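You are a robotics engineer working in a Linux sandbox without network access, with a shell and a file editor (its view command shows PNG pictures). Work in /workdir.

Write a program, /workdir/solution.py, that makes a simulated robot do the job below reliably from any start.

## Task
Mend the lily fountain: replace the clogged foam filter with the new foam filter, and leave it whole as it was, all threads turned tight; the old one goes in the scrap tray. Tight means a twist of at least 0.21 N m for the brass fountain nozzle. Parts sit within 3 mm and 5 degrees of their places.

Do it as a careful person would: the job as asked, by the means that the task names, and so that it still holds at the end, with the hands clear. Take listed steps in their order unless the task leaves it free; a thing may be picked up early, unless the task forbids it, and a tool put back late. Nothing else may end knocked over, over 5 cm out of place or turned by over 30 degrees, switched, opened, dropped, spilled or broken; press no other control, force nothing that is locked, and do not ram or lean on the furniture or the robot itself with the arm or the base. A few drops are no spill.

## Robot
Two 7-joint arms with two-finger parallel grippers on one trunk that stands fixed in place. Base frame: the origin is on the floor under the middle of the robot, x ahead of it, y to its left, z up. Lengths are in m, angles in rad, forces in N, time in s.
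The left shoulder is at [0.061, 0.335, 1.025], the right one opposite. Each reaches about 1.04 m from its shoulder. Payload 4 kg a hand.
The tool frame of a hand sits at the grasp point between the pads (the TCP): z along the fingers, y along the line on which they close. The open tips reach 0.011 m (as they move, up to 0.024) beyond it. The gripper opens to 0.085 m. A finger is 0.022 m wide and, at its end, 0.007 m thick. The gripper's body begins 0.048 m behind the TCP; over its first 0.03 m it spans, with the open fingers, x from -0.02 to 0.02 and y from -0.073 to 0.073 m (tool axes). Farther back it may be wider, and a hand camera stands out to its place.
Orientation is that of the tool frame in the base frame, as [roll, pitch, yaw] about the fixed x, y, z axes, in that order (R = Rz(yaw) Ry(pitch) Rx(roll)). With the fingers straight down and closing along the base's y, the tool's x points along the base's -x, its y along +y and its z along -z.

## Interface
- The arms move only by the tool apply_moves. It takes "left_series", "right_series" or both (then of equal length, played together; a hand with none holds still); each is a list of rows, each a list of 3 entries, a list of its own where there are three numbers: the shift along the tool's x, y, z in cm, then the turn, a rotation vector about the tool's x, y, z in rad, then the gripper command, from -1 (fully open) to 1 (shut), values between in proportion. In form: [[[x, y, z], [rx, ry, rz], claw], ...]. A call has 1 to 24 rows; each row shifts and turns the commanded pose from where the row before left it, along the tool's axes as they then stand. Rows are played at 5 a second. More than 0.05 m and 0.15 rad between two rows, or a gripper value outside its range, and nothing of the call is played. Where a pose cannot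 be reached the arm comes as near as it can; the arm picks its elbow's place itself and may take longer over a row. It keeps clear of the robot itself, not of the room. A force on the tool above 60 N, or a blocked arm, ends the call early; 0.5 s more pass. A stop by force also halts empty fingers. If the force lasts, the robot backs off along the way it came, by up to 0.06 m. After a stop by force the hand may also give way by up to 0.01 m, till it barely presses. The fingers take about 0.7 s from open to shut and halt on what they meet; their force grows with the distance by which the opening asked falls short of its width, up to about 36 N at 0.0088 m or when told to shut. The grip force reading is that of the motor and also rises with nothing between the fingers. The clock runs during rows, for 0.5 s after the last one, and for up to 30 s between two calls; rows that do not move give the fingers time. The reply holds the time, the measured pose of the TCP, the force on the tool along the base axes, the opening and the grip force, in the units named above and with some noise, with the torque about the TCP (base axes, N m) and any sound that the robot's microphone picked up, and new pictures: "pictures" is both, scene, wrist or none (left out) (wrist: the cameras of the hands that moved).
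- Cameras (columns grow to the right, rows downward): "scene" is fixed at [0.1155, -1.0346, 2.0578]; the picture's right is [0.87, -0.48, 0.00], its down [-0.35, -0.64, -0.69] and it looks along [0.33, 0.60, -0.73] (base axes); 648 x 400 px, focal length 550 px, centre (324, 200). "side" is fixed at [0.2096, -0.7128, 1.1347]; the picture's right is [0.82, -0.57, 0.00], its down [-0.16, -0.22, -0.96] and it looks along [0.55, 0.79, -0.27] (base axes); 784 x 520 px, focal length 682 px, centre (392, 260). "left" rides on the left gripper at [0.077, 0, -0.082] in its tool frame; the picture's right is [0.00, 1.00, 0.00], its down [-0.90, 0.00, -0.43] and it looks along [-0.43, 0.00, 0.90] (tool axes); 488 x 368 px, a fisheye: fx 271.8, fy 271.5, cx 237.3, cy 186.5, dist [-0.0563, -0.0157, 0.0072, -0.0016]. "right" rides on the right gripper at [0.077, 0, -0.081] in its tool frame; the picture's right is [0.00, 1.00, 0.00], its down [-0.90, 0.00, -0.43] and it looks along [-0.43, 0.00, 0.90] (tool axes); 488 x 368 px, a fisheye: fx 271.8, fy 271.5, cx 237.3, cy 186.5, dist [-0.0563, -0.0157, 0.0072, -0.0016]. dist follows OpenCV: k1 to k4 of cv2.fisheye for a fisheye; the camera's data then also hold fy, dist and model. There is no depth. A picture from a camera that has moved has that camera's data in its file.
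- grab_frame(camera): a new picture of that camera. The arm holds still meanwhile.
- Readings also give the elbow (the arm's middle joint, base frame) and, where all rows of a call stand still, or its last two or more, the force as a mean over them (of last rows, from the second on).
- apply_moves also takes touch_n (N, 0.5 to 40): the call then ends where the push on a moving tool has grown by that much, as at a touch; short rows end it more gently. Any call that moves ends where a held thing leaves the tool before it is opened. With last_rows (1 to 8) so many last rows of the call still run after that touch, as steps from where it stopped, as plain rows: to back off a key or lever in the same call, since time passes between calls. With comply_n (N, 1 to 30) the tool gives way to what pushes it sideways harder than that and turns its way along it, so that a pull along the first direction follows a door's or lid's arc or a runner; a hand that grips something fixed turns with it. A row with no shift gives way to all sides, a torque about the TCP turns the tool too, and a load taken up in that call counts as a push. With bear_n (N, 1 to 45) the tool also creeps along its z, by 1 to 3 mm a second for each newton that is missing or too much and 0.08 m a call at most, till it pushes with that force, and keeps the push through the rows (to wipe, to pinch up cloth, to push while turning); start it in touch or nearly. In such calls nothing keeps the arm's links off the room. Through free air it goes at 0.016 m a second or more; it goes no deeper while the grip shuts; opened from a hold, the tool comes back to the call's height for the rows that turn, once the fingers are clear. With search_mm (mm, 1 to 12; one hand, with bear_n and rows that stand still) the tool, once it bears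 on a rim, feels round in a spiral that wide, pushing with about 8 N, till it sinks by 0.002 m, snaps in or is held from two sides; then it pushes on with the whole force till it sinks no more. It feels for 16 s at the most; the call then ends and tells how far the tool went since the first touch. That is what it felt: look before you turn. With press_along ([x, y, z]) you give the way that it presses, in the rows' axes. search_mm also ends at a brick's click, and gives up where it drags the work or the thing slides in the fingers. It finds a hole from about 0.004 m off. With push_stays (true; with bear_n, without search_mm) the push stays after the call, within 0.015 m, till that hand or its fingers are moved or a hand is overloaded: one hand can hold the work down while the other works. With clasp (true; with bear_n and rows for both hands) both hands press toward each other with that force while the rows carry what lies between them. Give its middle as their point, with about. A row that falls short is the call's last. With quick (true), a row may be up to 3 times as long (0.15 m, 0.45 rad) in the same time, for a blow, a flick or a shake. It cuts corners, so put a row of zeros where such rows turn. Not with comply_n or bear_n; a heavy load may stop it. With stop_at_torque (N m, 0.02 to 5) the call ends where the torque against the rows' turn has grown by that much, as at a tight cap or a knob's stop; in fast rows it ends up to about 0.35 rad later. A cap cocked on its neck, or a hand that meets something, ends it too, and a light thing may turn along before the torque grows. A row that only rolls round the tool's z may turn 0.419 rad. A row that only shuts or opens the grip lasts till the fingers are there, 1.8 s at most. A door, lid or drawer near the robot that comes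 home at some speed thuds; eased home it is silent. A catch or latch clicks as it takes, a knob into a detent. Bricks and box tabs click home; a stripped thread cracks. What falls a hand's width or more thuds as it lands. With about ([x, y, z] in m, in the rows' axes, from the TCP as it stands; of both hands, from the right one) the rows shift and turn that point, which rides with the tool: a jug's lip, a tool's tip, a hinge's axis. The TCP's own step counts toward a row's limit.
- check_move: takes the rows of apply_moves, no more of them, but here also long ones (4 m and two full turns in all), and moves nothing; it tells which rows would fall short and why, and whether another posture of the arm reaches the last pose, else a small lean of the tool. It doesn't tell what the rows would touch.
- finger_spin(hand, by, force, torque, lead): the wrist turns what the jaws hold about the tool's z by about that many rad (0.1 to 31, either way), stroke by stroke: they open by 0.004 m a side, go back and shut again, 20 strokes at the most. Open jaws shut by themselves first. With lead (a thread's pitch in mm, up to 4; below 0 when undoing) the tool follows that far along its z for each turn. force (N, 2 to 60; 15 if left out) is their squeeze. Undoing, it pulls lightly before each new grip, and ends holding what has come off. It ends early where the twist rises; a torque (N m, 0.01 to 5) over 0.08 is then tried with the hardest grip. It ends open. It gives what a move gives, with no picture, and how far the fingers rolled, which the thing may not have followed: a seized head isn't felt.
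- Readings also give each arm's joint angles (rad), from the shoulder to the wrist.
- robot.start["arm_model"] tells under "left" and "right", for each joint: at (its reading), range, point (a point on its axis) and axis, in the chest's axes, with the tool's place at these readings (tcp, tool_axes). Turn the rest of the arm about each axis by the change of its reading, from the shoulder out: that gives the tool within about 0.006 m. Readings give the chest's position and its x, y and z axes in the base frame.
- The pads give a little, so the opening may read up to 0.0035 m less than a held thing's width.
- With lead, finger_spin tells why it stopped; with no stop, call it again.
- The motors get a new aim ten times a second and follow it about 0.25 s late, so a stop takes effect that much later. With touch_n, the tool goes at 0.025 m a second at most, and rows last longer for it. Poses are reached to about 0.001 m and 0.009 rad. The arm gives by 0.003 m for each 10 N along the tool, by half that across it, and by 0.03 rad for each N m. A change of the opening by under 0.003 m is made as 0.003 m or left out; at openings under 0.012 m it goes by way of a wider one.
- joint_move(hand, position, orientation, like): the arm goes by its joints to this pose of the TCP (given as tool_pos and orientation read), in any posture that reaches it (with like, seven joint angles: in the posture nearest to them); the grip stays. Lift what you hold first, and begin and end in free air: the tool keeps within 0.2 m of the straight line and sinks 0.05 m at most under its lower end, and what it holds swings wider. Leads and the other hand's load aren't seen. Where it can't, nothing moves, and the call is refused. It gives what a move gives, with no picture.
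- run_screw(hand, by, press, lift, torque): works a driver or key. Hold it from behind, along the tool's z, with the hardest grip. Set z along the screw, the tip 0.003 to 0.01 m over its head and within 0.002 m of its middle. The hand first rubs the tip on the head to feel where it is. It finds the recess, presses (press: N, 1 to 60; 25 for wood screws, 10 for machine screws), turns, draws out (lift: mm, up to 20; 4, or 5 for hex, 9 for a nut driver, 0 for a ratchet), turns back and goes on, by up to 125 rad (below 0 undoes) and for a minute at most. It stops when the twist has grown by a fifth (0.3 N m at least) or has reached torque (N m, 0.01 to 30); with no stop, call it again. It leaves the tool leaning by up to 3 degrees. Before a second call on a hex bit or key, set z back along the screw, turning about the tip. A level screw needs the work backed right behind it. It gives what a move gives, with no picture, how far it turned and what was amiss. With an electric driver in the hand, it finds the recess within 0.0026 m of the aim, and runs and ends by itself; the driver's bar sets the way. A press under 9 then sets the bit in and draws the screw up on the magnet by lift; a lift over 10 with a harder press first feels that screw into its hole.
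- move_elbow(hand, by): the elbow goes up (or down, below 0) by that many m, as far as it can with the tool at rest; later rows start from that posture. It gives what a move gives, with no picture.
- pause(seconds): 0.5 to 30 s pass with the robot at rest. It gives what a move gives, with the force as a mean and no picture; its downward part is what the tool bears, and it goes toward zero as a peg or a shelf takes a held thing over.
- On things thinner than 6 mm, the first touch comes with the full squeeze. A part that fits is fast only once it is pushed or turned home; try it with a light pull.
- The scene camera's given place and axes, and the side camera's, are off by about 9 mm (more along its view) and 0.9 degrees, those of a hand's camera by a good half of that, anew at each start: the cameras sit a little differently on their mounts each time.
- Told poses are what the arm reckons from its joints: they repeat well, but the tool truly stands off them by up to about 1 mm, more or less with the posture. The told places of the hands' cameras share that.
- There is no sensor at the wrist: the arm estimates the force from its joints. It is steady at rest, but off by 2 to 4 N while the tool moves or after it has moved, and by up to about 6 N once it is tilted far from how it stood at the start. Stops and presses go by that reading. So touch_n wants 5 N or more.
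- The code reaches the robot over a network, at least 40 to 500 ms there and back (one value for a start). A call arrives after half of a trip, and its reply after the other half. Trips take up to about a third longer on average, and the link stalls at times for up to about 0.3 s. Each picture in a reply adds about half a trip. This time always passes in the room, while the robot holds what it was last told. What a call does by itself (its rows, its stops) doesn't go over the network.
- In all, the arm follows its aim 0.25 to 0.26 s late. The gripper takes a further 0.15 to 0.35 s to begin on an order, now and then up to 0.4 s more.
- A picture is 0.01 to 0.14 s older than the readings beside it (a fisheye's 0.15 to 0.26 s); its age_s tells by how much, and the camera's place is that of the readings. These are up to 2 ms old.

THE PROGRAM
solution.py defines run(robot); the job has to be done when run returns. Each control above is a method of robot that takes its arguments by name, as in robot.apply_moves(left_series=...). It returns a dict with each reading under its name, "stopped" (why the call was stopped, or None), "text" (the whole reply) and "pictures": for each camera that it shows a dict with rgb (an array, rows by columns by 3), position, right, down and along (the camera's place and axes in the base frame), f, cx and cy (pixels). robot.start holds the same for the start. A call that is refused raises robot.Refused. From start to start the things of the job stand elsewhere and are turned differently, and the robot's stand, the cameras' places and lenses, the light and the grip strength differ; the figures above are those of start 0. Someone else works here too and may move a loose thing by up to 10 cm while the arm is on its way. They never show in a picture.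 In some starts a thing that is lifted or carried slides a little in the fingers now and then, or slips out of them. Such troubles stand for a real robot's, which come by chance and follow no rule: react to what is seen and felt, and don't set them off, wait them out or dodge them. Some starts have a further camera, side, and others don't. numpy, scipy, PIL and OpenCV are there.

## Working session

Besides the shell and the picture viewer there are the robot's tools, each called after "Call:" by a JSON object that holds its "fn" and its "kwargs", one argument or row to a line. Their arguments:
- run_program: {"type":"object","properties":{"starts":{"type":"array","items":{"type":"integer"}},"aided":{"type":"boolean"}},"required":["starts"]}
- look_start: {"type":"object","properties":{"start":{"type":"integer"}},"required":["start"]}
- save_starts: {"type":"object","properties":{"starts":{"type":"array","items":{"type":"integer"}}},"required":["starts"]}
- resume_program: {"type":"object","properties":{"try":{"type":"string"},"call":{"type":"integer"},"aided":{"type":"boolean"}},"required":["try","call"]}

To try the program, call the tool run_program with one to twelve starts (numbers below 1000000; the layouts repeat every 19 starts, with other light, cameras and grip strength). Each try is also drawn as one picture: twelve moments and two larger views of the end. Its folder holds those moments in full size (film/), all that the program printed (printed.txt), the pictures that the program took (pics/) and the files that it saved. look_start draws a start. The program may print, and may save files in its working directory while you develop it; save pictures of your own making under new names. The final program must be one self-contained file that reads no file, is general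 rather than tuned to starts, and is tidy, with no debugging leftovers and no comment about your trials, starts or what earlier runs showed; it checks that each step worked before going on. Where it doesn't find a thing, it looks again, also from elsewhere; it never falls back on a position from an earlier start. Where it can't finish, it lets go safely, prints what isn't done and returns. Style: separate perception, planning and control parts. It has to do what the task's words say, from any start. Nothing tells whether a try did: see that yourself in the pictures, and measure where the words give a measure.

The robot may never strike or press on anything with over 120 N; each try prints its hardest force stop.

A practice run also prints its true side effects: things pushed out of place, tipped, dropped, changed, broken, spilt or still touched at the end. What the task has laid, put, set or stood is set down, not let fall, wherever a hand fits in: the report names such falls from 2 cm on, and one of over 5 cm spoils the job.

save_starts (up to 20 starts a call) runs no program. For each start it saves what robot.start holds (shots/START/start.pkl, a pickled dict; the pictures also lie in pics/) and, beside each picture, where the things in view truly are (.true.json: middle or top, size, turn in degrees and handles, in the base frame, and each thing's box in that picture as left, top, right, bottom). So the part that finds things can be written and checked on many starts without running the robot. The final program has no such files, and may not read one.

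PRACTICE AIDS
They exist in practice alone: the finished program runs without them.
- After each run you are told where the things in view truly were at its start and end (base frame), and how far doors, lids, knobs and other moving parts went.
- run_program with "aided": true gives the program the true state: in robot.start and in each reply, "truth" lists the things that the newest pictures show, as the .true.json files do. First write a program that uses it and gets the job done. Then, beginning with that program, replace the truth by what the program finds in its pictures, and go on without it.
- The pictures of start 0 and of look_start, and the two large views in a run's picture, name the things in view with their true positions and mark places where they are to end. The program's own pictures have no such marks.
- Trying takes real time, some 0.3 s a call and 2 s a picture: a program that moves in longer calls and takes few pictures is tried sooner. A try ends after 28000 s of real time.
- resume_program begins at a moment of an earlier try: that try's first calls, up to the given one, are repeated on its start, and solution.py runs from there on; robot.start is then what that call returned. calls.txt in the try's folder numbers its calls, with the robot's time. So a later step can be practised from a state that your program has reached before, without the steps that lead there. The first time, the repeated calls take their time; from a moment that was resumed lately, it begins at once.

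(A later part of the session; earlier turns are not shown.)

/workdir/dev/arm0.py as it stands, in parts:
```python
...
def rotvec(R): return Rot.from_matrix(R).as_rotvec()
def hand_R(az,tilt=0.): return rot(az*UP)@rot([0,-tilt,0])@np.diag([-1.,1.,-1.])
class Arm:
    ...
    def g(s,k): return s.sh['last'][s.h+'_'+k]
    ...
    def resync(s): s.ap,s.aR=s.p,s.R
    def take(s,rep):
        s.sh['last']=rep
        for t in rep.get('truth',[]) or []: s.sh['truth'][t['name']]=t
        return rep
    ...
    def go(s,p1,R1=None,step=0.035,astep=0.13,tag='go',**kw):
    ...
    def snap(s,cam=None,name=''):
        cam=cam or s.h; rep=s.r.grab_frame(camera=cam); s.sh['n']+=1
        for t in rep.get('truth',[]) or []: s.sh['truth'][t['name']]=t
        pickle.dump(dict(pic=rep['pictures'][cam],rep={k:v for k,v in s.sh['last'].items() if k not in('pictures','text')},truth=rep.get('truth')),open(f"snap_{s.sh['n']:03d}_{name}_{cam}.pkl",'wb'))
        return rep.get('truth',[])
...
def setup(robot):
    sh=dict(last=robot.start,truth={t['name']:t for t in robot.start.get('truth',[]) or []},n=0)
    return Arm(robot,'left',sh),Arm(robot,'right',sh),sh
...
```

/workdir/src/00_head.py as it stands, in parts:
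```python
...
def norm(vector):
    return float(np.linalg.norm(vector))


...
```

View /tmp/a.png

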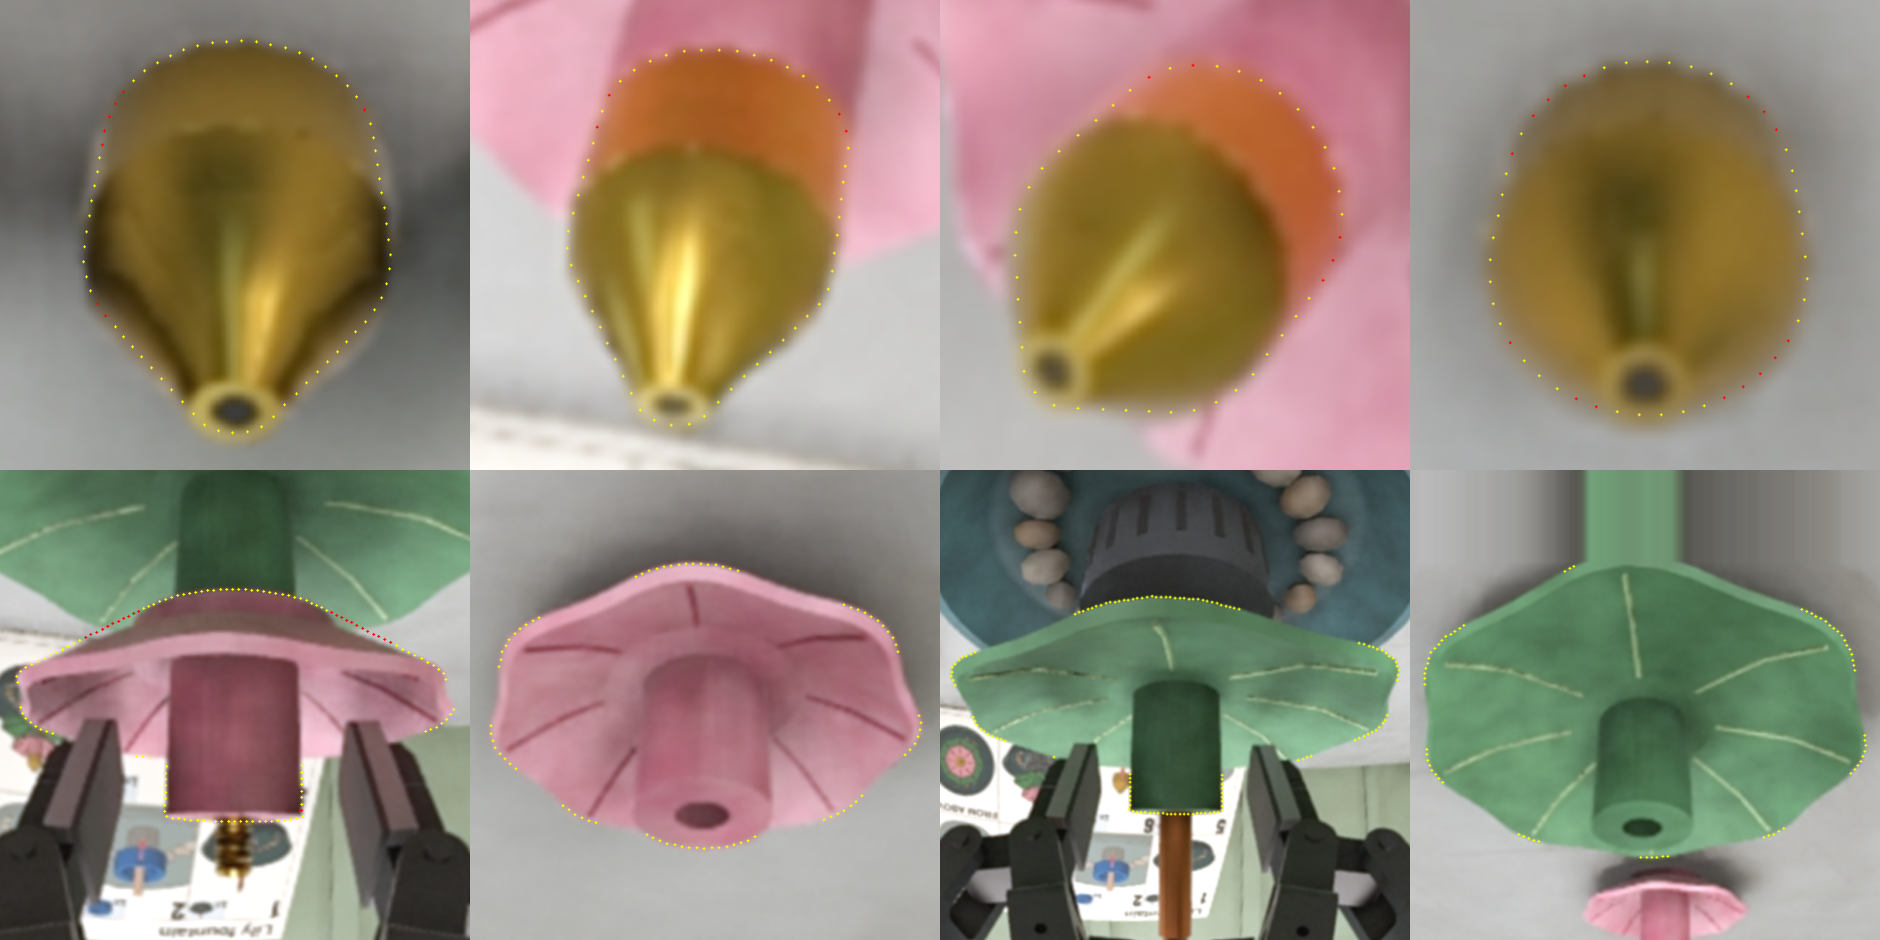

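```bash
cd /workdir; tail -32 runs/009_start13/log.txt | grep -v "^   T" | cut -c1-140 | head -14; tail -42 runs/009_start13/calls.txt | tr '\n' ';'; cat > dev/e7.py <<'E'
def run(robot):
    rep=robot.pause(seconds=0.5); robot.start=rep
    a,b,sh=setup(robot); a.claw=1-2*0.036/0.085
    def tq(n=16):
        T=[a.take(robot.pause(seconds=0.5))['left_torque'][2] for _ in range(n)]; return round(float(np.mean(T)),3),round(float(np.std(T)),2)
    def yaw():
        r=robot.grab_frame(camera='left'); return [(t['yaw'],t['centre'][2]) for t in r['truth'] if 'nozzle' in t['name'] or 'small' in t['name'] or 'basin' in t['name']]
    def spin(**k):
        t=sh['last']['time_s']; r=a.take(robot.finger_spin(hand='left',**k)); print('spin',k,round(r['time_s']-t),[l for l in r['text'].split('\n') if not l.startswith(('left_','right','chest','time','left joints'))],'|',r['stopped'],[x for x in r if not x.startswith(('left_','right_','chest'))],yaw()); a.resync(); a.claw=1-2*a.g('gripper_width')/0.085
    import io,contextlib
    def quiet(f,*x,**k):
        with contextlib.redirect_stdout(io.StringIO()): return f(*x,**k)
    def undo():
        quiet(a.grip,0.0); base=tq(); out=[]
        for k in range(6):
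            quiet(a.roll,-0.03); out.append(round(tq(10)[0]-base[0],2))
        print('undo',base,out,yaw()); quiet(a.roll,-0.6); quiet(a.grip,0.036)
    print(yaw(),a.p,a.g('joint angles'),a.g('gripper_width'))
    spin(by=8,torque=0.3,lead=1.25,force=20)
    undo()
    quiet(a.roll,-0.5); quiet(a.grip,0.025); print('light',a.g('grip_force'),tq()); r=quiet(a.roll,1.6); print(r['stopped'],tq(),yaw()); quiet(a.grip,0.036)
    spin(by=2,torque=0.3,lead=1.25,force=20)
    quiet(a.roll,-0.5); quiet(a.grip,0.0); print('full',a.g('grip_force'),tq()); r=quiet(a.roll,0.5,step=0.05); print(r['stopped'],tq(),yaw()); quiet(a.grip,0.036)
    undo()
    spin(by=3,torque=0.6,lead=1.25,force=60)
    spin(by=3,torque=1.5,lead=1.25,force=60)
E
cat dev/arm0.py dev/e7.py > solution.py
```

```text
319 grip 0.036 w 0.0363 f 0.0 F [2.6, -0.5, -1.3] T [0.02, 0.45, 0.12] 
324 roll -5.31 miss -0.0 [0.5992 0.1684 0.9242] F [2.4, -0.3, -0.9] T [-0.11, 0.25, 0.04] q7 -1.368  []
326 grip 0.0 w 0.0279 f 38.9 F [2.4, -0.4, -0.5] T [-0.09, 0.36, 0.11] 
329 roll 5.3 miss -1.99 [0.599  0.1694 0.9233] F [-0.7, -0.9, -0.3] T [0.07, 0.24, -0.35] q7 1.122 stopped in row 9 (left hand): the torque 
330 grip 0.036 w 0.0363 f 0.0 F [0.7, -1.2, -0.2] T [0.03, 0.15, 0.02] 
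331 roll -0.6 miss -0.02 [0.599  0.169  0.9232] F [1.3, -1.3, 0.3] T [0.08, 0.27, -0.05] q7 0.754  []
333 grip 0.0 w 0.0276 f 38.5 F [1.5, -1.0, 0.8] T [0.12, -0.03, 0.06] 
334 roll 0.3 miss -0.03 [0.5989 0.1689 0.9232] F [1.3, -1.2, 0.3] T [0.04, 0.33, 0.34] q7 1.005  []
336 grip 0.036 w 0.036 f 0.1 F [1.0, -1.0, -0.5] T [0.05, 0.27, -0.03] 
337 roll -0.6 miss -0.02 [0.5993 0.1696 0.9235] F [1.4, -1.8, 1.5] T [0.16, 0.25, -0.04] q7 0.661  []
338 grip 0.0 w 0.0279 f 39.1 F [1.2, -1.7, 1.5] T [-0.05, 0.41, 0.12] 
340 roll 0.3 miss -0.02 [0.5987 0.1694 0.9232] F [0.9, -2.0, 0.8] T [0.3, 0.14, 0.03] q7 0.913  []
341 grip 0.06 w 0.0603 f 0.1 F [1.0, -1.6, 0.9] T [0.21, 0.19, 0.0] 
342 go l [0.5989 0.1688 0.9359] err [-0.4  0.5 -0.1] 0.8 F [1.8, -0.1, -0.4] w 0.0603 0.1 q [ 0.5  0.7  0.3  1.2 -0.2  1.2  0.9] 
215 270.7 s grab_frame;216 273.1 s apply_moves;217 276.9 s apply_moves;218 279.4 s apply_moves;219 280.8 s apply_moves;220 280.8 s grab_frame;221 281.6 s apply_moves;222 282.9 s apply_moves;223 283.0 s grab_frame;224 285.5 s apply_moves;225 285.5 s grab_frame;226 286.7 s apply_moves;227 292.2 s apply_moves;228 293.4 s apply_moves;229 297.9 s apply_moves;230 299.8 s apply_moves;231 305.5 s apply_moves;232 307.4 s apply_moves;233 312.2 s apply_moves;234 313.4 s apply_moves;235 318.3 s apply_moves;236 319.4 s apply_moves;237 324.3 s apply_moves;238 325.5 s apply_moves;239 329.0 s apply_moves;240 329.1 s grab_frame;241 330.3 s apply_moves;242 331.3 s apply_moves;243 332.6 s apply_moves;244 334.4 s apply_moves;245 334.4 s grab_frame;246 336.1 s apply_moves;247 337.1 s apply_moves;248 338.3 s apply_moves;249 340.1 s apply_moves;250 340.1 s grab_frame;251 341.3 s apply_moves;252 342.1 s apply_moves;253 343.4 s apply_moves;254 344.3 s apply_moves;255 344.4 s grab_frame;256 344.5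 s grab_frame;
```

Call:
{"fn": "resume_program", "kwargs": {
  "try": "009_start13",
  "call": 237,
  "aided": true
}}

```text
start 13: the program ran to its end; ended at 652 s after 256 calls; force stops 0; side effects: none; picture: runs/010_start13/film.png
truly, at the start (base frame, m): fountain basin middle [0.599, 0.169, 0.826], turned -83.0 degrees; new foam filter middle [0.557, 0.448, 0.752], turned -46.0 degrees; pump cover middle [0.599, 0.169, 0.785], turned -83.0 degrees; large lily dish middle [0.599, 0.169, 0.836], turned -83.0 degrees; small lily dish middle [0.599, 0.169, 0.879], turned -83.0 degrees; brass fountain nozzle middle [0.599, 0.169, 0.916], turned -83.0 degrees; scrap top [0.61, -0.077, 0.744], turned -74.0 degrees; scrap tray middle [0.61, -0.077, 0.751], turned -74.0 degrees
truly, at the end (base frame, m): fountain basin middle [0.599, 0.169, 0.826], turned -83.0 degrees; new foam filter middle [0.598, 0.169, 0.768], turned -66.0 degrees; pump cover middle [0.599, 0.169, 0.785], turned -83.0 degrees; large lily dish middle [0.599, 0.169, 0.836], turned -87.0 degrees; small lily dish middle [0.599, 0.169, 0.879], turned -86.0 degrees; brass fountain nozzle middle [0.599, 0.169, 0.916], turned 79.0 degrees; clogged foam filter middle [0.609, -0.077, 0.756], turned -111.0 degrees; scrap top [0.61, -0.077, 0.744], turned -74.0 degrees; scrap tray middle [0.61, -0.077, 0.751], turned -74.0 degrees; lily fountain leaflet middle [0.894, 0.087, 0.873], turned -73.0 degrees
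[(-83.0, 0.826), (-86.0, 0.879), (-100.0, 0.916)] [0.5986 0.1688 0.9239] [0.819, 0.927, 1.183, 1.269, -0.843, 1.466, -1.365] 0.0363
spin {'by': 8, 'torque': 0.3, 'lead': 1.25, 'force': 20} 18 ['fingers rolled: 2.915', 'strokes: 3', 'stopped: the twist at the wrist rose to the torque asked for'] | the twist at the wrist rose to the torque asked for ['stopped', 'text', 'time_s', 'fingers rolled', 'strokes', 'truth', 'pictures'] [(-83.0, 0.826), (-86.0, 0.879), (84.0, 0.916)]
undo (0.117, 0.11) [-0.08, -0.07, 0.0, -0.05, -0.2, -0.26] [(-83.0, 0.826), (-87.0, 0.879), (84.0, 0.916)]
light 18.4 (0.025, 0.01)
None (-0.11, 0.04) [(-83.0, 0.826), (-86.0, 0.879), (87.0, 0.916)]
spin {'by': 2, 'torque': 0.3, 'lead': 1.25, 'force': 20} 12 ['fingers rolled: 0.035', 'strokes: 2', 'stopped: the twist at the wrist rose to the torque asked for'] | the twist at the wrist rose to the torque asked for ['stopped', 'text', 'time_s', 'fingers rolled', 'strokes', 'truth', 'pictures'] [(-83.0, 0.826), (-86.0, 0.879), (84.0, 0.916)]
full 39.1 (0.197, 0.12)
None (-0.176, 0.13) [(-83.0, 0.826), (-87.0, 0.879), (83.0, 0.916)]
undo (-0.136, 0.13) [-0.02, 0.02, 0.03, 0.02, 0.0, 0.08] [(-83.0, 0.826), (-86.0, 0.879), (93.0, 0.916)]
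spin {'by': 3, 'torque': 0.6, 'lead': 1.25, 'force': 60} 10 ['fingers rolled: 3.002', 'strokes: 2'] | None ['stopped', 'text', 'time_s', 'fingers rolled', 'strokes', 'truth', 'pictures'] [(-83.0, 0.826), (-86.0, 0.879), (79.0, 0.916)]
spin {'by': 3, 'torque': 1.5, 'lead': 1.25, 'force': 60} 27 ['fingers rolled: 3.002', 'strokes: 3'] | None ['stopped', 'text', 'time_s', 'fingers rolled', 'strokes', 'truth', 'pictures'] [(-83.0, 0.826), (-86.0, 0.879), (79.0, 0.916)]
```

```bash
cd /workdir; cat > dev/e8.py <<'E'
def run(robot):
    import io,contextlib
    a,b,sh=setup(robot); SHL=np.array([0.061,0.335,0])
    def azof(p): return math.atan2(p[1]-SHL[1],p[0]-SHL[0])
    with contextlib.redirect_stdout(io.StringIO()):
        b.go([0.33,-0.40,1.12],step=0.045)
        for y in (0.45,0.12,-0.18):
            p=np.array([0.425,y,1.10]); a.go(p,hand_R(azof(p)+0.5 if y>0 else -0.25,0.2),step=0.045); time.sleep(0.3); a.snap(name='over')
    c=sh['truth']['fountain basin']['centre']
    if abs(c[1]+0.029)>0.001: return
    p0=np.array([0.55,0.3,0.96]); az0=0.45; a.go(p0,hand_R(az0,0)); out=[]; rng=np.random.default_rng(0)
    for k in range(420):
        p=np.array([rng.uniform(0.4,0.95),rng.uniform(-0.3,0.65),0.77]); rel=rng.uniform(-1.2,6.3) if k%2 else rng.uniform(-1.2,2.0); tilt=rng.choice([0,0.75,0.75,0.75,-0.85,0.4,-0.4]); az=azof(p)+rel
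        W=p-0.31*hand_R(az,tilt)[:,2]; d=np.linalg.norm(W-[0.061,0.335,1.025])
        if d>0.76: continue
        hi=np.array([p[0],p[1],0.88]); n=14
        poses=[(p0+(hi-p0)*t,hand_R(az0+(az-az0)*t,tilt*t)) for t in np.linspace(0,1,n+1)]+[(p,hand_R(az,tilt))]
        rows=[[(R0.T@(p1-q0)*100).tolist(),rotvec(R0.T@R1).tolist(),-1] for (q0,R0),(p1,R1) in zip(poses,poses[1:])]
        r=robot.check_move(left_series=rows); out.append((p,rel,tilt,d,r))
    pickle.dump(out,open('reach.pkl','wb'))
E
cat dev/arm0.py dev/e8.py > solution.py
```

```text
(no output)
```

Call:
{"fn": "run_program", "kwargs": {
  "starts": [0,21,25,35,36,37,28,32],
  "aided": true
}}

```text
start 0: the program ran to its end; ended at 54 s after 276 calls; force stops 0; side effects: none; picture: runs/011_start0/film.png
truly, at the start (base frame, m): fountain basin middle [0.623, -0.029, 0.826], turned -83.0 degrees; new foam filter middle [0.694, 0.31, 0.752], turned -90.0 degrees; pump cover middle [0.623, -0.029, 0.785], turned -83.0 degrees; large lily dish middle [0.623, -0.029, 0.836], turned -83.0 degrees; small lily dish middle [0.623, -0.029, 0.879], turned -83.0 degrees; brass fountain nozzle middle [0.623, -0.029, 0.916], turned -83.0 degrees; scrap top [0.722, -0.259, 0.744], turned -58.0 degrees
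truly, at the end (base frame, m): fountain basin middle [0.623, -0.029, 0.826], turned -83.0 degrees; new foam filter middle [0.694, 0.31, 0.752], turned -90.0 degrees; pump cover middle [0.623, -0.029, 0.785], turned -83.0 degrees; large lily dish middle [0.623, -0.029, 0.836], turned -83.0 degrees; small lily dish middle [0.623, -0.029, 0.879], turned -83.0 degrees; brass fountain nozzle middle [0.623, -0.029, 0.916], turned -83.0 degrees; scrap top [0.722, -0.259, 0.744], turned -58.0 degrees
17 go l [0.55 0.3  0.96] err [0.9 0.7 1.7] 0.2 F [-0.4, -1.9, 0.4] w 0.0853 0.0 q [-0.2  0.6 -0.5  1.5  0.3  1.2  2.4]

start 21: the program ran to its end; ended at 13 s after 7 calls; force stops 0; side effects: none; picture: runs/011_start21/film.png
truly, at the start (base frame, m): fountain basin middle [0.732, 0.145, 0.826], turned -88.0 degrees; new foam filter middle [0.564, 0.368, 0.752], turned 5.0 degrees; pump cover middle [0.732, 0.145, 0.785], turned -88.0 degrees; large lily dish middle [0.732, 0.145, 0.836], turned -88.0 degrees; small lily dish middle [0.732, 0.145, 0.879], turned -88.0 degrees; brass fountain nozzle middle [0.732, 0.145, 0.916], turned -88.0 degrees; scrap top [0.738, -0.079, 0.744], turned -92.0 degrees
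truly, at the end (base frame, m): fountain basin middle [0.732, 0.145, 0.826], turned -88.0 degrees; new foam filter middle [0.564, 0.368, 0.752], turned 5.0 degrees; pump cover middle [0.732, 0.145, 0.785], turned -88.0 degrees; large lily dish middle [0.732, 0.145, 0.836], turned -88.0 degrees; small lily dish middle [0.732, 0.145, 0.879], turned -88.0 degrees; brass fountain nozzle middle [0.732, 0.145, 0.916], turned -88.0 degrees; scrap top [0.738, -0.079, 0.744], turned -92.0 degrees

start 25: the program ran to its end; ended at 13 s after 7 calls; force stops 0; side effects: none; picture: runs/011_start25/film.png
truly, at the start (base frame, m): fountain basin middle [0.719, 0.105, 0.826], turned -90.0 degrees; new foam filter middle [0.691, 0.277, 0.752], turned -129.0 degrees; pump cover middle [0.719, 0.105, 0.785], turned -90.0 degrees; large lily dish middle [0.719, 0.105, 0.836], turned -90.0 degrees; small lily dish middle [0.719, 0.105, 0.879], turned -90.0 degrees; brass fountain nozzle middle [0.719, 0.105, 0.916], turned -90.0 degrees; scrap top [0.611, -0.104, 0.744], turned -75.0 degrees; scrap tray middle [0.611, -0.104, 0.751], turned -75.0 degrees
truly, at the end (base frame, m): fountain basin middle [0.719, 0.105, 0.826], turned -90.0 degrees; new foam filter middle [0.691, 0.277, 0.752], turned -129.0 degrees; pump cover middle [0.719, 0.105, 0.785], turned -90.0 degrees; large lily dish middle [0.719, 0.105, 0.836], turned -90.0 degrees; small lily dish middle [0.719, 0.105, 0.879], turned -90.0 degrees; brass fountain nozzle middle [0.719, 0.105, 0.916], turned -90.0 degrees; scrap top [0.611, -0.104, 0.744], turned -75.0 degrees; scrap tray middle [0.611, -0.104, 0.751], turned -75.0 degrees

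start 35: the program ran to its end; ended at 14 s after 7 calls; force stops 0; side effects: none; picture: runs/011_start35/film.png
truly, at the start (base frame, m): fountain basin middle [0.499, 0.042, 0.826], turned -81.0 degrees; new foam filter middle [0.445, 0.299, 0.752], turned 89.0 degrees; pump cover middle [0.499, 0.042, 0.785], turned -81.0 degrees; large lily dish middle [0.499, 0.042, 0.836], turned -81.0 degrees; small lily dish middle [0.499, 0.042, 0.879], turned -81.0 degrees; brass fountain nozzle middle [0.499, 0.042, 0.916], turned -81.0 degrees; scrap top [0.533, -0.21, 0.744], turned -119.0 degrees; scrap tray middle [0.533, -0.21, 0.751], turned -119.0 degrees; lily fountain leaflet middle [0.75, 0.031, 0.873], turned -89.0 degrees
truly, at the end (base frame, m): fountain basin middle [0.499, 0.042, 0.826], turned -81.0 degrees; new foam filter middle [0.445, 0.299, 0.752], turned 89.0 degrees; pump cover middle [0.499, 0.042, 0.785], turned -81.0 degrees; large lily dish middle [0.499, 0.042, 0.836], turned -81.0 degrees; small lily dish middle [0.499, 0.042, 0.879], turned -81.0 degrees; brass fountain nozzle middle [0.499, 0.042, 0.916], turned -81.0 degrees; scrap top [0.533, -0.21, 0.744], turned -119.0 degrees; scrap tray middle [0.533, -0.21, 0.751], turned -119.0 degrees

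start 36: the program ran to its end; ended at 13 s after 7 calls; force stops 0; side effects: none; picture: runs/011_start36/film.png
truly, at the start (base frame, m): fountain basin middle [0.576, 0.163, 0.826], turned -97.0 degrees; new foam filter middle [0.442, 0.367, 0.752], turned 77.0 degrees; pump cover middle [0.576, 0.163, 0.785], turned -97.0 degrees; large lily dish middle [0.576, 0.163, 0.836], turned -97.0 degrees; small lily dish middle [0.576, 0.163, 0.879], turned -97.0 degrees; brass fountain nozzle middle [0.576, 0.163, 0.916], turned -97.0 degrees; scrap top [0.516, -0.084, 0.744], turned -117.0 degrees; scrap tray middle [0.516, -0.084, 0.751], turned -117.0 degrees
truly, at the end (base frame, m): fountain basin middle [0.576, 0.163, 0.826], turned -97.0 degrees; new foam filter middle [0.442, 0.367, 0.752], turned 77.0 degrees; pump cover middle [0.576, 0.163, 0.785], turned -97.0 degrees; large lily dish middle [0.576, 0.163, 0.836], turned -97.0 degrees; small lily dish middle [0.576, 0.163, 0.879], turned -97.0 degrees; brass fountain nozzle middle [0.576, 0.163, 0.916], turned -97.0 degrees; scrap top [0.516, -0.084, 0.744], turned -117.0 degrees; scrap tray middle [0.516, -0.084, 0.751], turned -117.0 degrees

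start 37: the program ran to its end; ended at 13 s after 7 calls; force stops 0; side effects: none; picture: runs/011_start37/film.png
truly, at the start (base frame, m): fountain basin middle [0.56, 0.197, 0.826], turned -52.0 degrees; new foam filter middle [0.609, 0.439, 0.752], turned -14.0 degrees; pump cover middle [0.56, 0.197, 0.785], turned -52.0 degrees; large lily dish middle [0.56, 0.197, 0.836], turned -52.0 degrees; small lily dish middle [0.56, 0.197, 0.879], turned -52.0 degrees; brass fountain nozzle middle [0.56, 0.197, 0.916], turned -52.0 degrees; scrap top [0.455, -0.061, 0.744], turned -63.0 degrees; scrap tray middle [0.455, -0.061, 0.751], turned -63.0 degrees
truly, at the end (base frame, m): fountain basin middle [0.56, 0.197, 0.826], turned -52.0 degrees; new foam filter middle [0.609, 0.439, 0.752], turned -14.0 degrees; pump cover middle [0.56, 0.197, 0.785], turned -52.0 degrees; large lily dish middle [0.56, 0.197, 0.836], turned -52.0 degrees; small lily dish middle [0.56, 0.197, 0.879], turned -52.0 degrees; brass fountain nozzle middle [0.56, 0.197, 0.916], turned -52.0 degrees; scrap top [0.455, -0.061, 0.744], turned -63.0 degrees; scrap tray middle [0.455, -0.061, 0.751], turned -63.0 degrees

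start 28: the program ran to its end; ended at 13 s after 7 calls; force stops 0; side effects: none; picture: runs/011_start28/film.png
truly, at the start (base frame, m): fountain basin middle [0.692, 0.1, 0.826], turned -71.0 degrees; new foam filter middle [0.583, 0.311, 0.752], turned 49.0 degrees; pump cover middle [0.692, 0.1, 0.785], turned -71.0 degrees; large lily dish middle [0.692, 0.1, 0.836], turned -71.0 degrees; small lily dish middle [0.692, 0.1, 0.879], turned -71.0 degrees; brass fountain nozzle middle [0.692, 0.1, 0.916], turned -71.0 degrees; scrap top [0.723, -0.137, 0.744], turned -87.0 degrees; scrap tray middle [0.723, -0.137, 0.751], turned -87.0 degrees
truly, at the end (base frame, m): fountain basin middle [0.692, 0.1, 0.826], turned -71.0 degrees; new foam filter middle [0.583, 0.311, 0.752], turned 49.0 degrees; pump cover middle [0.692, 0.1, 0.785], turned -71.0 degrees; large lily dish middle [0.692, 0.1, 0.836], turned -71.0 degrees; small lily dish middle [0.692, 0.1, 0.879], turned -71.0 degrees; brass fountain nozzle middle [0.692, 0.1, 0.916], turned -71.0 degrees; scrap top [0.723, -0.137, 0.744], turned -87.0 degrees

start 32: the program ran to its end; ended at 11 s after 7 calls; force stops 0; side effects: none; picture: runs/011_start32/film.png
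truly, at the start (base frame, m): fountain basin middle [0.599, 0.169, 0.826], turned -83.0 degrees; new foam filter middle [0.557, 0.448, 0.752], turned -46.0 degrees; pump cover middle [0.599, 0.169, 0.785], turned -83.0 degrees; large lily dish middle [0.599, 0.169, 0.836], turned -83.0 degrees; small lily dish middle [0.599, 0.169, 0.879], turned -83.0 degrees; brass fountain nozzle middle [0.599, 0.169, 0.916], turned -83.0 degrees; scrap top [0.61, -0.077, 0.744], turned -74.0 degrees; scrap tray middle [0.61, -0.077, 0.751], turned -74.0 degrees
truly, at the end (base frame, m): fountain basin middle [0.599, 0.169, 0.826], turned -83.0 degrees; new foam filter middle [0.557, 0.448, 0.752], turned -46.0 degrees; pump cover middle [0.599, 0.169, 0.785], turned -83.0 degrees; large lily dish middle [0.599, 0.169, 0.836], turned -83.0 degrees; small lily dish middle [0.599, 0.169, 0.879], turned -83.0 degrees; brass fountain nozzle middle [0.599, 0.169, 0.916], turned -83.0 degrees; scrap top [0.61, -0.077, 0.744], turned -74.0 degrees; scrap tray middle [0.61, -0.077, 0.751], turned -74.0 degrees
```

```bash
cd /workdir; ls; ls src dev runs; cat src/00_head.py
```

```text
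dev
pics
runs
shots
solution.py
src
start0
dev:
aided1.py
arm0.py
base.py
cal0.npy
cal0.py
cal1.pkl
cal2.pkl
cam.py
colstat.py
core.py
e1.py
e2.py
e3.py
e4.py
e5.py
e6.py
e7.py
e8.py
inhand.py
mont.py
prof.pkl
prof.py
rect.py
sheet.py
t1.py
t2.py
t3.py
top.py

runs:
002_start0
003_start0
004_start0
005_start0
006_start0
007_start0
008_start0
008_start1
008_start2
008_start4
009_start10
009_start11
009_start12
009_start13
009_start14
009_start15
009_start3
009_start5
009_start6
009_start7
009_start8
009_start9
010_start13
011_start0
011_start21
011_start25
011_start28
011_start32
011_start35
011_start36
011_start37

src:
00_head.py
"""Mend the lily fountain: change its foam filter and put it together again.

The file has four parts: what is known of the things (models), perception, planning and control.
Lengths are in m and angles in rad, in the robot's base frame unless said otherwise.
"""
import itertools
import math
from dataclasses import dataclass, field

import cv2
import numpy as np
from scipy import ndimage
from scipy.optimize import least_squares
from scipy.spatial.transform import Rotation

UP = np.array([0.0, 0.0, 1.0])


class Failure(Exception):
    """A step of the job could not be done."""


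class Lost(Exception):
    """The held part has left the fingers."""


def rot(vector):
    return Rotation.from_rotvec(vector).as_matrix()


def rotvec(matrix):
    return Rotation.from_matrix(matrix).as_rotvec()


def heading(angle):
    return np.array([math.cos(angle), math.sin(angle), 0.0])


def bearing(vector):
    return math.atan2(vector[1], vector[0])


def wrap(angle, period=2 * math.pi):
    return (angle + period / 2) % period - period / 2


def flat(vector):
    return np.array([vector[0], vector[1], 0.0])


def norm(vector):
    return float(np.linalg.norm(vector))


@dataclass
class Pose:
    """A rigid placement. A part's origin is the middle of its foot, its z the axis of its bore."""
    p: np.ndarray
    R: np.ndarray = field(default_factory=lambda: np.eye(3))

    def __matmul__(self, other):
        return Pose(self.p + self.R @ other.p, self.R @ other.R)

    def inverse(self):
        return Pose(-self.R.T @ self.p, self.R.T)

    def apply(self, points):
        return points @ self.R.T + self.p

    def moved(self, shift):
        return Pose(self.p + shift, self.R)

    def turned(self, vector, about):
        turn = rot(vector)
        return Pose(about + turn @ (self.p - about), turn @ self.R)

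    def on_axis(self, height):
        return self.p + height * self.R[:, 2]

    @property
    def lean(self):
        return math.acos(np.clip(self.R[2, 2], -1, 1))
```

```bash
cd /workdir; cat dev/core.py
```

```text
exec(open('src/00_head.py').read())
class Shape:
    def __init__(self, colour, pieces, lobes=0):
        self.colour=colour
        a=np.linspace(0,2*math.pi,64,endpoint=False)
        self.pieces=[]
        for piece in pieces:
            rings=[]
            for r,z,*wave in piece:
                dr,dz=wave or (0,0)
                rr=r+dr*np.cos(8*a); rings.append(np.c_[rr*np.cos(a),rr*np.sin(a),z+dz*np.cos(8*a)]/1000)
            self.pieces.append(np.vstack(rings))
def finger_boxes(width):
    half, tip = width/2, 0.024-0.013*(width/0.085)**2
    boxes=[]
    for side in (-1,1):
        for x,(y0,y1),(z0,z1) in ((0.011,(half,half+0.008),(tip-0.038,tip)),(0.011,(half,half+0.018),(tip-0.045,tip-0.022)),(0.014,(half+0.002,half+0.031),(tip-0.06,tip-0.038)),(0.02,(0.012,max(0.062,half+0.031)),(-0.09,tip-0.055))):
            boxes.append([(-x,min(side*y0,side*y1),z0),(x,max(side*y0,side*y1),z1)])
    return np.array(boxes)
def corners(boxes):
    pick=np.array(list(itertools.product((0,1),repeat=3)))
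    return boxes[:,pick,np.arange(3)]
def ramp(x,a,b): return np.clip((x-a)/(b-a),0,1)
COL={'blue':lambda a,b,v: ramp(a,-0.2,-0.35)*ramp(b,0.2,0.33),
 'teal':lambda a,b,v: ramp(a,-0.1,-0.22)*ramp(abs(b-0.02),0.2,0.13),
 'green':lambda a,b,v: ramp(a,-0.17,-0.3)*ramp(b,-0.12,-0.22),
 'pink':lambda a,b,v: ramp(a,0.15,0.3)*ramp(b,-0.08,0.0),
 'brass':lambda a,b,v: ramp(b,-0.5,-0.8)*ramp(a,0.0,0.1)*ramp(v,0.08,0.14),
 'brown':lambda a,b,v: ramp(abs(a-0.1),0.16,0.09)*ramp(abs(b+0.52),0.26,0.17),
 'black':lambda a,b,v: ramp(np.hypot(a,b+0.03),0.22,0.13)*ramp(v,0.7,0.2)}
def white_of(rgb):
    px=rgb[40:230,60:430].reshape(-1,3).astype(float); v=px.mean(1); s=np.ptp(px,axis=1)/(px.max(1)+1)
    return np.median(px[(v>np.percentile(v,40))&(s<0.4)],0)
class View:
    def __init__(self,picture,tool,width,white,mount):
        self.pic=picture; self.tool=tool; self.width=width
        u,_,vt=np.linalg.svd(np.array([picture['right'],picture['down'],picture['along']]).T)
        self.told=Pose(np.array(picture['position']),u@vt)
        self.image=(cv2.GaussianBlur(picture['rgb'].astype('f4'),(0,0),0.7)+2)/(white+2).astype('f4')
        log=np.log(self.image); self.chroma=(log[...,0]-log[...,1],log[...,2]-log[...,1],self.image.max(2))
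        self.maps={}; self.remount(mount)
    def camera(self,mount): return self.told@Pose(mount[:3],rot(mount[3:6]))
    def remount(self,mount):
        self.pose=self.camera(mount); h,w=self.image.shape[:2]
        mask=np.zeros((h,w),'u1')
        for box in corners(finger_boxes(self.width)):
            cv2.fillConvexPoly(mask,cv2.convexHull(np.round(self.project(self.tool.apply(box))).astype('i4')),1)
        v,u=np.mgrid[:h,:w]
        self.hidden=(cv2.dilate(mask,np.ones((9,9),'u1'))>0)|(np.hypot(u-self.pic['cx'],v-self.pic['cy'])>0.96*self.pic['f'])
    def colour(self,name):
        if name not in self.maps: self.maps[name]=COL[name](*self.chroma).astype('f4')
        return self.maps[name]
    def pixels(self,q):
        p=self.pic; r=np.hypot(q[...,0],q[...,1])+1e-12; t=np.arctan2(r,q[...,2])
        d=t*np.polyval([*p['dist'][::-1],1],np.minimum(t,1.3)**2)/r
        return np.stack([p['cx']+p['f']*d*q[...,0],p['cy']+p['fy']*d*q[...,1]],-1)
    def project(self,points): return self.pixels(self.pose.inverse().apply(points))
    def sees(self,uv):
        h,w=self.hidden.shape; u,v=np.round(uv).astype(int).reshape(-1,2).T
        ok=(u>=3)&(u<w-3)&(v>=3)&(v<h-3); ok[ok]=~self.hidden[v[ok],u[ok]]
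        return ok.reshape(uv.shape[:-1])
def sample(image,uv):
    return cv2.remap(image,uv[...,0].astype('f4'),uv[...,1].astype('f4'),cv2.INTER_LINEAR,borderMode=cv2.BORDER_REPLICATE)
def outline(view,shape,placed,spacing=3.0,index=False):
    """placed: the shape's pose in the camera frame"""
    hulls=[];out=[]
    for k,piece in enumerate(shape.pieces):
        uv=view.pixels(placed.apply(piece)); order=cv2.convexHull(uv.astype('f4'),returnPoints=False)[:,0]
        order=np.r_[order,order[0]]; arc=np.r_[0,np.cumsum(np.linalg.norm(np.diff(uv[order],axis=0),axis=1))]
        at=np.linspace(0,arc[-1],int(np.clip(arc[-1]/spacing,16,220)),endpoint=False)
        j=np.searchsorted(arc,at,side='right')-1; t=((at-arc[j])/np.maximum(arc[j+1]-arc[j],1e-9))[:,None]
        pts=piece[order[j]]*(1-t)+piece[order[j+1]]*t
        e=view.pixels(placed.apply(pts)); tan=np.roll(e,-1,0)-np.roll(e,1,0); n=np.c_[tan[:,1],-tan[:,0]]; n/=np.linalg.norm(n,axis=1)[:,None]+1e-12
        hulls.append(abs(wrap(order[j+1]-order[j],64))<=2); out.append((pts,e,n,np.c_[np.full(len(j),k),order[j],order[j+1],t]))
    res=[]
    for k,(pts,e,n,idx) in enumerate(out):
        keep=view.sees(e)&hulls[k]
        for m,(_,e2,n2,_) in enumerate(out):
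            if m!=k: keep&=((e@n2.T-(e2*n2).sum(1)).max(1)>1.0)
        res.append((pts[keep],e[keep],n[keep],idx[keep]))
    return [np.vstack(x) for x in zip(*res)][:4 if index else 3]
def find_edges(view,colour,uv,normals,span):
    if not len(uv): return np.zeros(0),np.zeros(0,bool)
    step=0.5; s=np.arange(-span-4,span+4+step,step); line=uv[:,None]+s[None,:,None]*normals[:,None]
    rgb=sample(view.image,line); member=sample(view.colour(colour),line)
    slope=np.linalg.norm(np.gradient(ndimage.gaussian_filter1d(rgb,1.2,axis=1),axis=1),axis=2)
    mean=ndimage.uniform_filter1d(member,5,axis=1); contrast=np.roll(mean,5,1)-np.roll(mean,-5,1)
    peak=(slope>=np.roll(slope,1,1))&(slope>np.roll(slope,-1,1))&(abs(s)<=span)&(contrast>0.3)&view.sees(line)
    score=peak*np.sqrt(slope)*contrast*np.exp(-0.5*(s/span)**2)
    k=np.clip(score.argmax(1),1,len(s)-2); i=np.arange(len(k)); a,b,c=slope[i,k-1],slope[i,k],slope[i,k+1]
    return s[k]+step*np.clip(0.5*(a-c)/np.minimum(a-2*b+c,-1e-9),-1,1),score[i,k]>0
def refine(layout,sigma,spans,x=None):
    sigma=np.array(sigma,float); x=np.zeros(len(sigma)) if x is None else x
    for span in spans:
        found=[];total=0
        for view,shape,placed in layout(x):
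            pts,uv,n=outline(view,shape,placed); off,ok=find_edges(view,shape.colour,uv,n,span)
            found.append((pts[ok],(uv+off[:,None]*n)[ok],n[ok])); total+=len(pts)
        def misses(x):
            return np.concatenate([((view.pixels(placed.apply(pts))-e)*n).sum(1) for (view,_,placed),(pts,e,n) in zip(layout(x),found)])
        for _ in range(4):
            r=misses(x); J=np.array([(misses(x+d)-r)/1e-3 for d in np.diag(sigma*1e-3)]).T
            w=1/(1+(r/max(0.6,span/5))**2)
            x=x-sigma*np.linalg.solve((J.T*w)@J+np.eye(len(x)),(J.T*w)@r+x/sigma)
    r=misses(x)
    return x,(abs(r)<1.5).sum()/max(total,1),r
PROF={'basin':('teal',[[(78,0),(92,20),(100.5,41),(100.5,45)]]),
 'nozzle':('brass',[[(14,0),(14,15),(10,24),(4,34)]]),
 'new':('blue',[[(28,0),(28,24)]]),'old':('brown',[[(28,0),(28,24)]]),
 'cover':('black',[[(35,0),(35,34),(31,38)],[(16,38),(16,58)]]),
 'large':('green',[[(22,0),(66,17,2,0),(66,20,2,0)],[(14,10),(14,45)]]),
 'small':('pink',[[(22,0),(44.5,18,1.5,0),(44.5,21,1.5,0)],[(14,10),(14,40)]])}
SH={k:Shape(*v) for k,v in PROF.items()}
import pickle,glob
KEY={'small':'small lily','large':'large lily','cover':'pump cover','old':'clogged','new':'new foam','nozzle':'nozzle','basin':'basin'}
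HH={'small':0.040,'large':0.045,'cover':0.058,'old':0.024,'new':0.024,'nozzle':0.034,'basin':0.171}
def loadview(f,white,mount=np.zeros(6)):
    d=pickle.load(open(f,'rb')); r=d['rep']
    v=View(d['pic'],Pose(np.array(r['left_tool_pos']),Rotation.from_euler('xyz',r['left_orientation']).as_matrix()),r['left_gripper_width'],white,mount)
    v.truth={k:t for k in KEY for t in d['truth'] or [] if KEY[k] in t['name']}; v.name=f; return v
def tpose(v,k):
    t=v.truth[k]; return Pose(np.array(t['centre'])-HH[k]/2*UP,rot(UP*math.radians(t['yaw'])))
def draw(v,items,s=2,fing=False):
    im=cv2.resize((255*np.clip(v.image/1.3,0,1)**0.75).astype('u1'),None,fx=s,fy=s,interpolation=cv2.INTER_CUBIC)
    if fing:
        c,_=cv2.findContours(cv2.resize(v.hidden.astype('u1'),None,fx=s,fy=s,interpolation=0),cv2.RETR_LIST,cv2.CHAIN_APPROX_NONE); cv2.drawContours(im,c,-1,(0,255,255),1)
    for shape,pose in items:
        pts,uv,n=outline(v,shape,v.pose.inverse()@pose); off,ok=find_edges(v,shape.colour,uv,n,4)
        for e,g,o in zip(uv,uv+off[:,None]*n,ok):
            cv2.circle(im,tuple(np.round((e+0.5)*s-0.5).astype(int).tolist()),1,(255,255,0) if o else (255,0,0),-1)
    cv2.putText(im,v.name.split('/')[-2][4:]+' '+v.name.split('snap_')[-1][:-9],(3,12),0,0.45,(255,255,0),1)
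    return im
def show(ims,cols,out='/tmp/a.png'):
    ims=list(ims)
    while len(ims)%cols: ims.append(ims[0]*0)
    cv2.imwrite(out,np.vstack([np.hstack(ims[i:i+cols]) for i in range(0,len(ims),cols)])[...,::-1])
RUNS=sorted(glob.glob('runs/008*')+glob.glob('runs/009*'))
```

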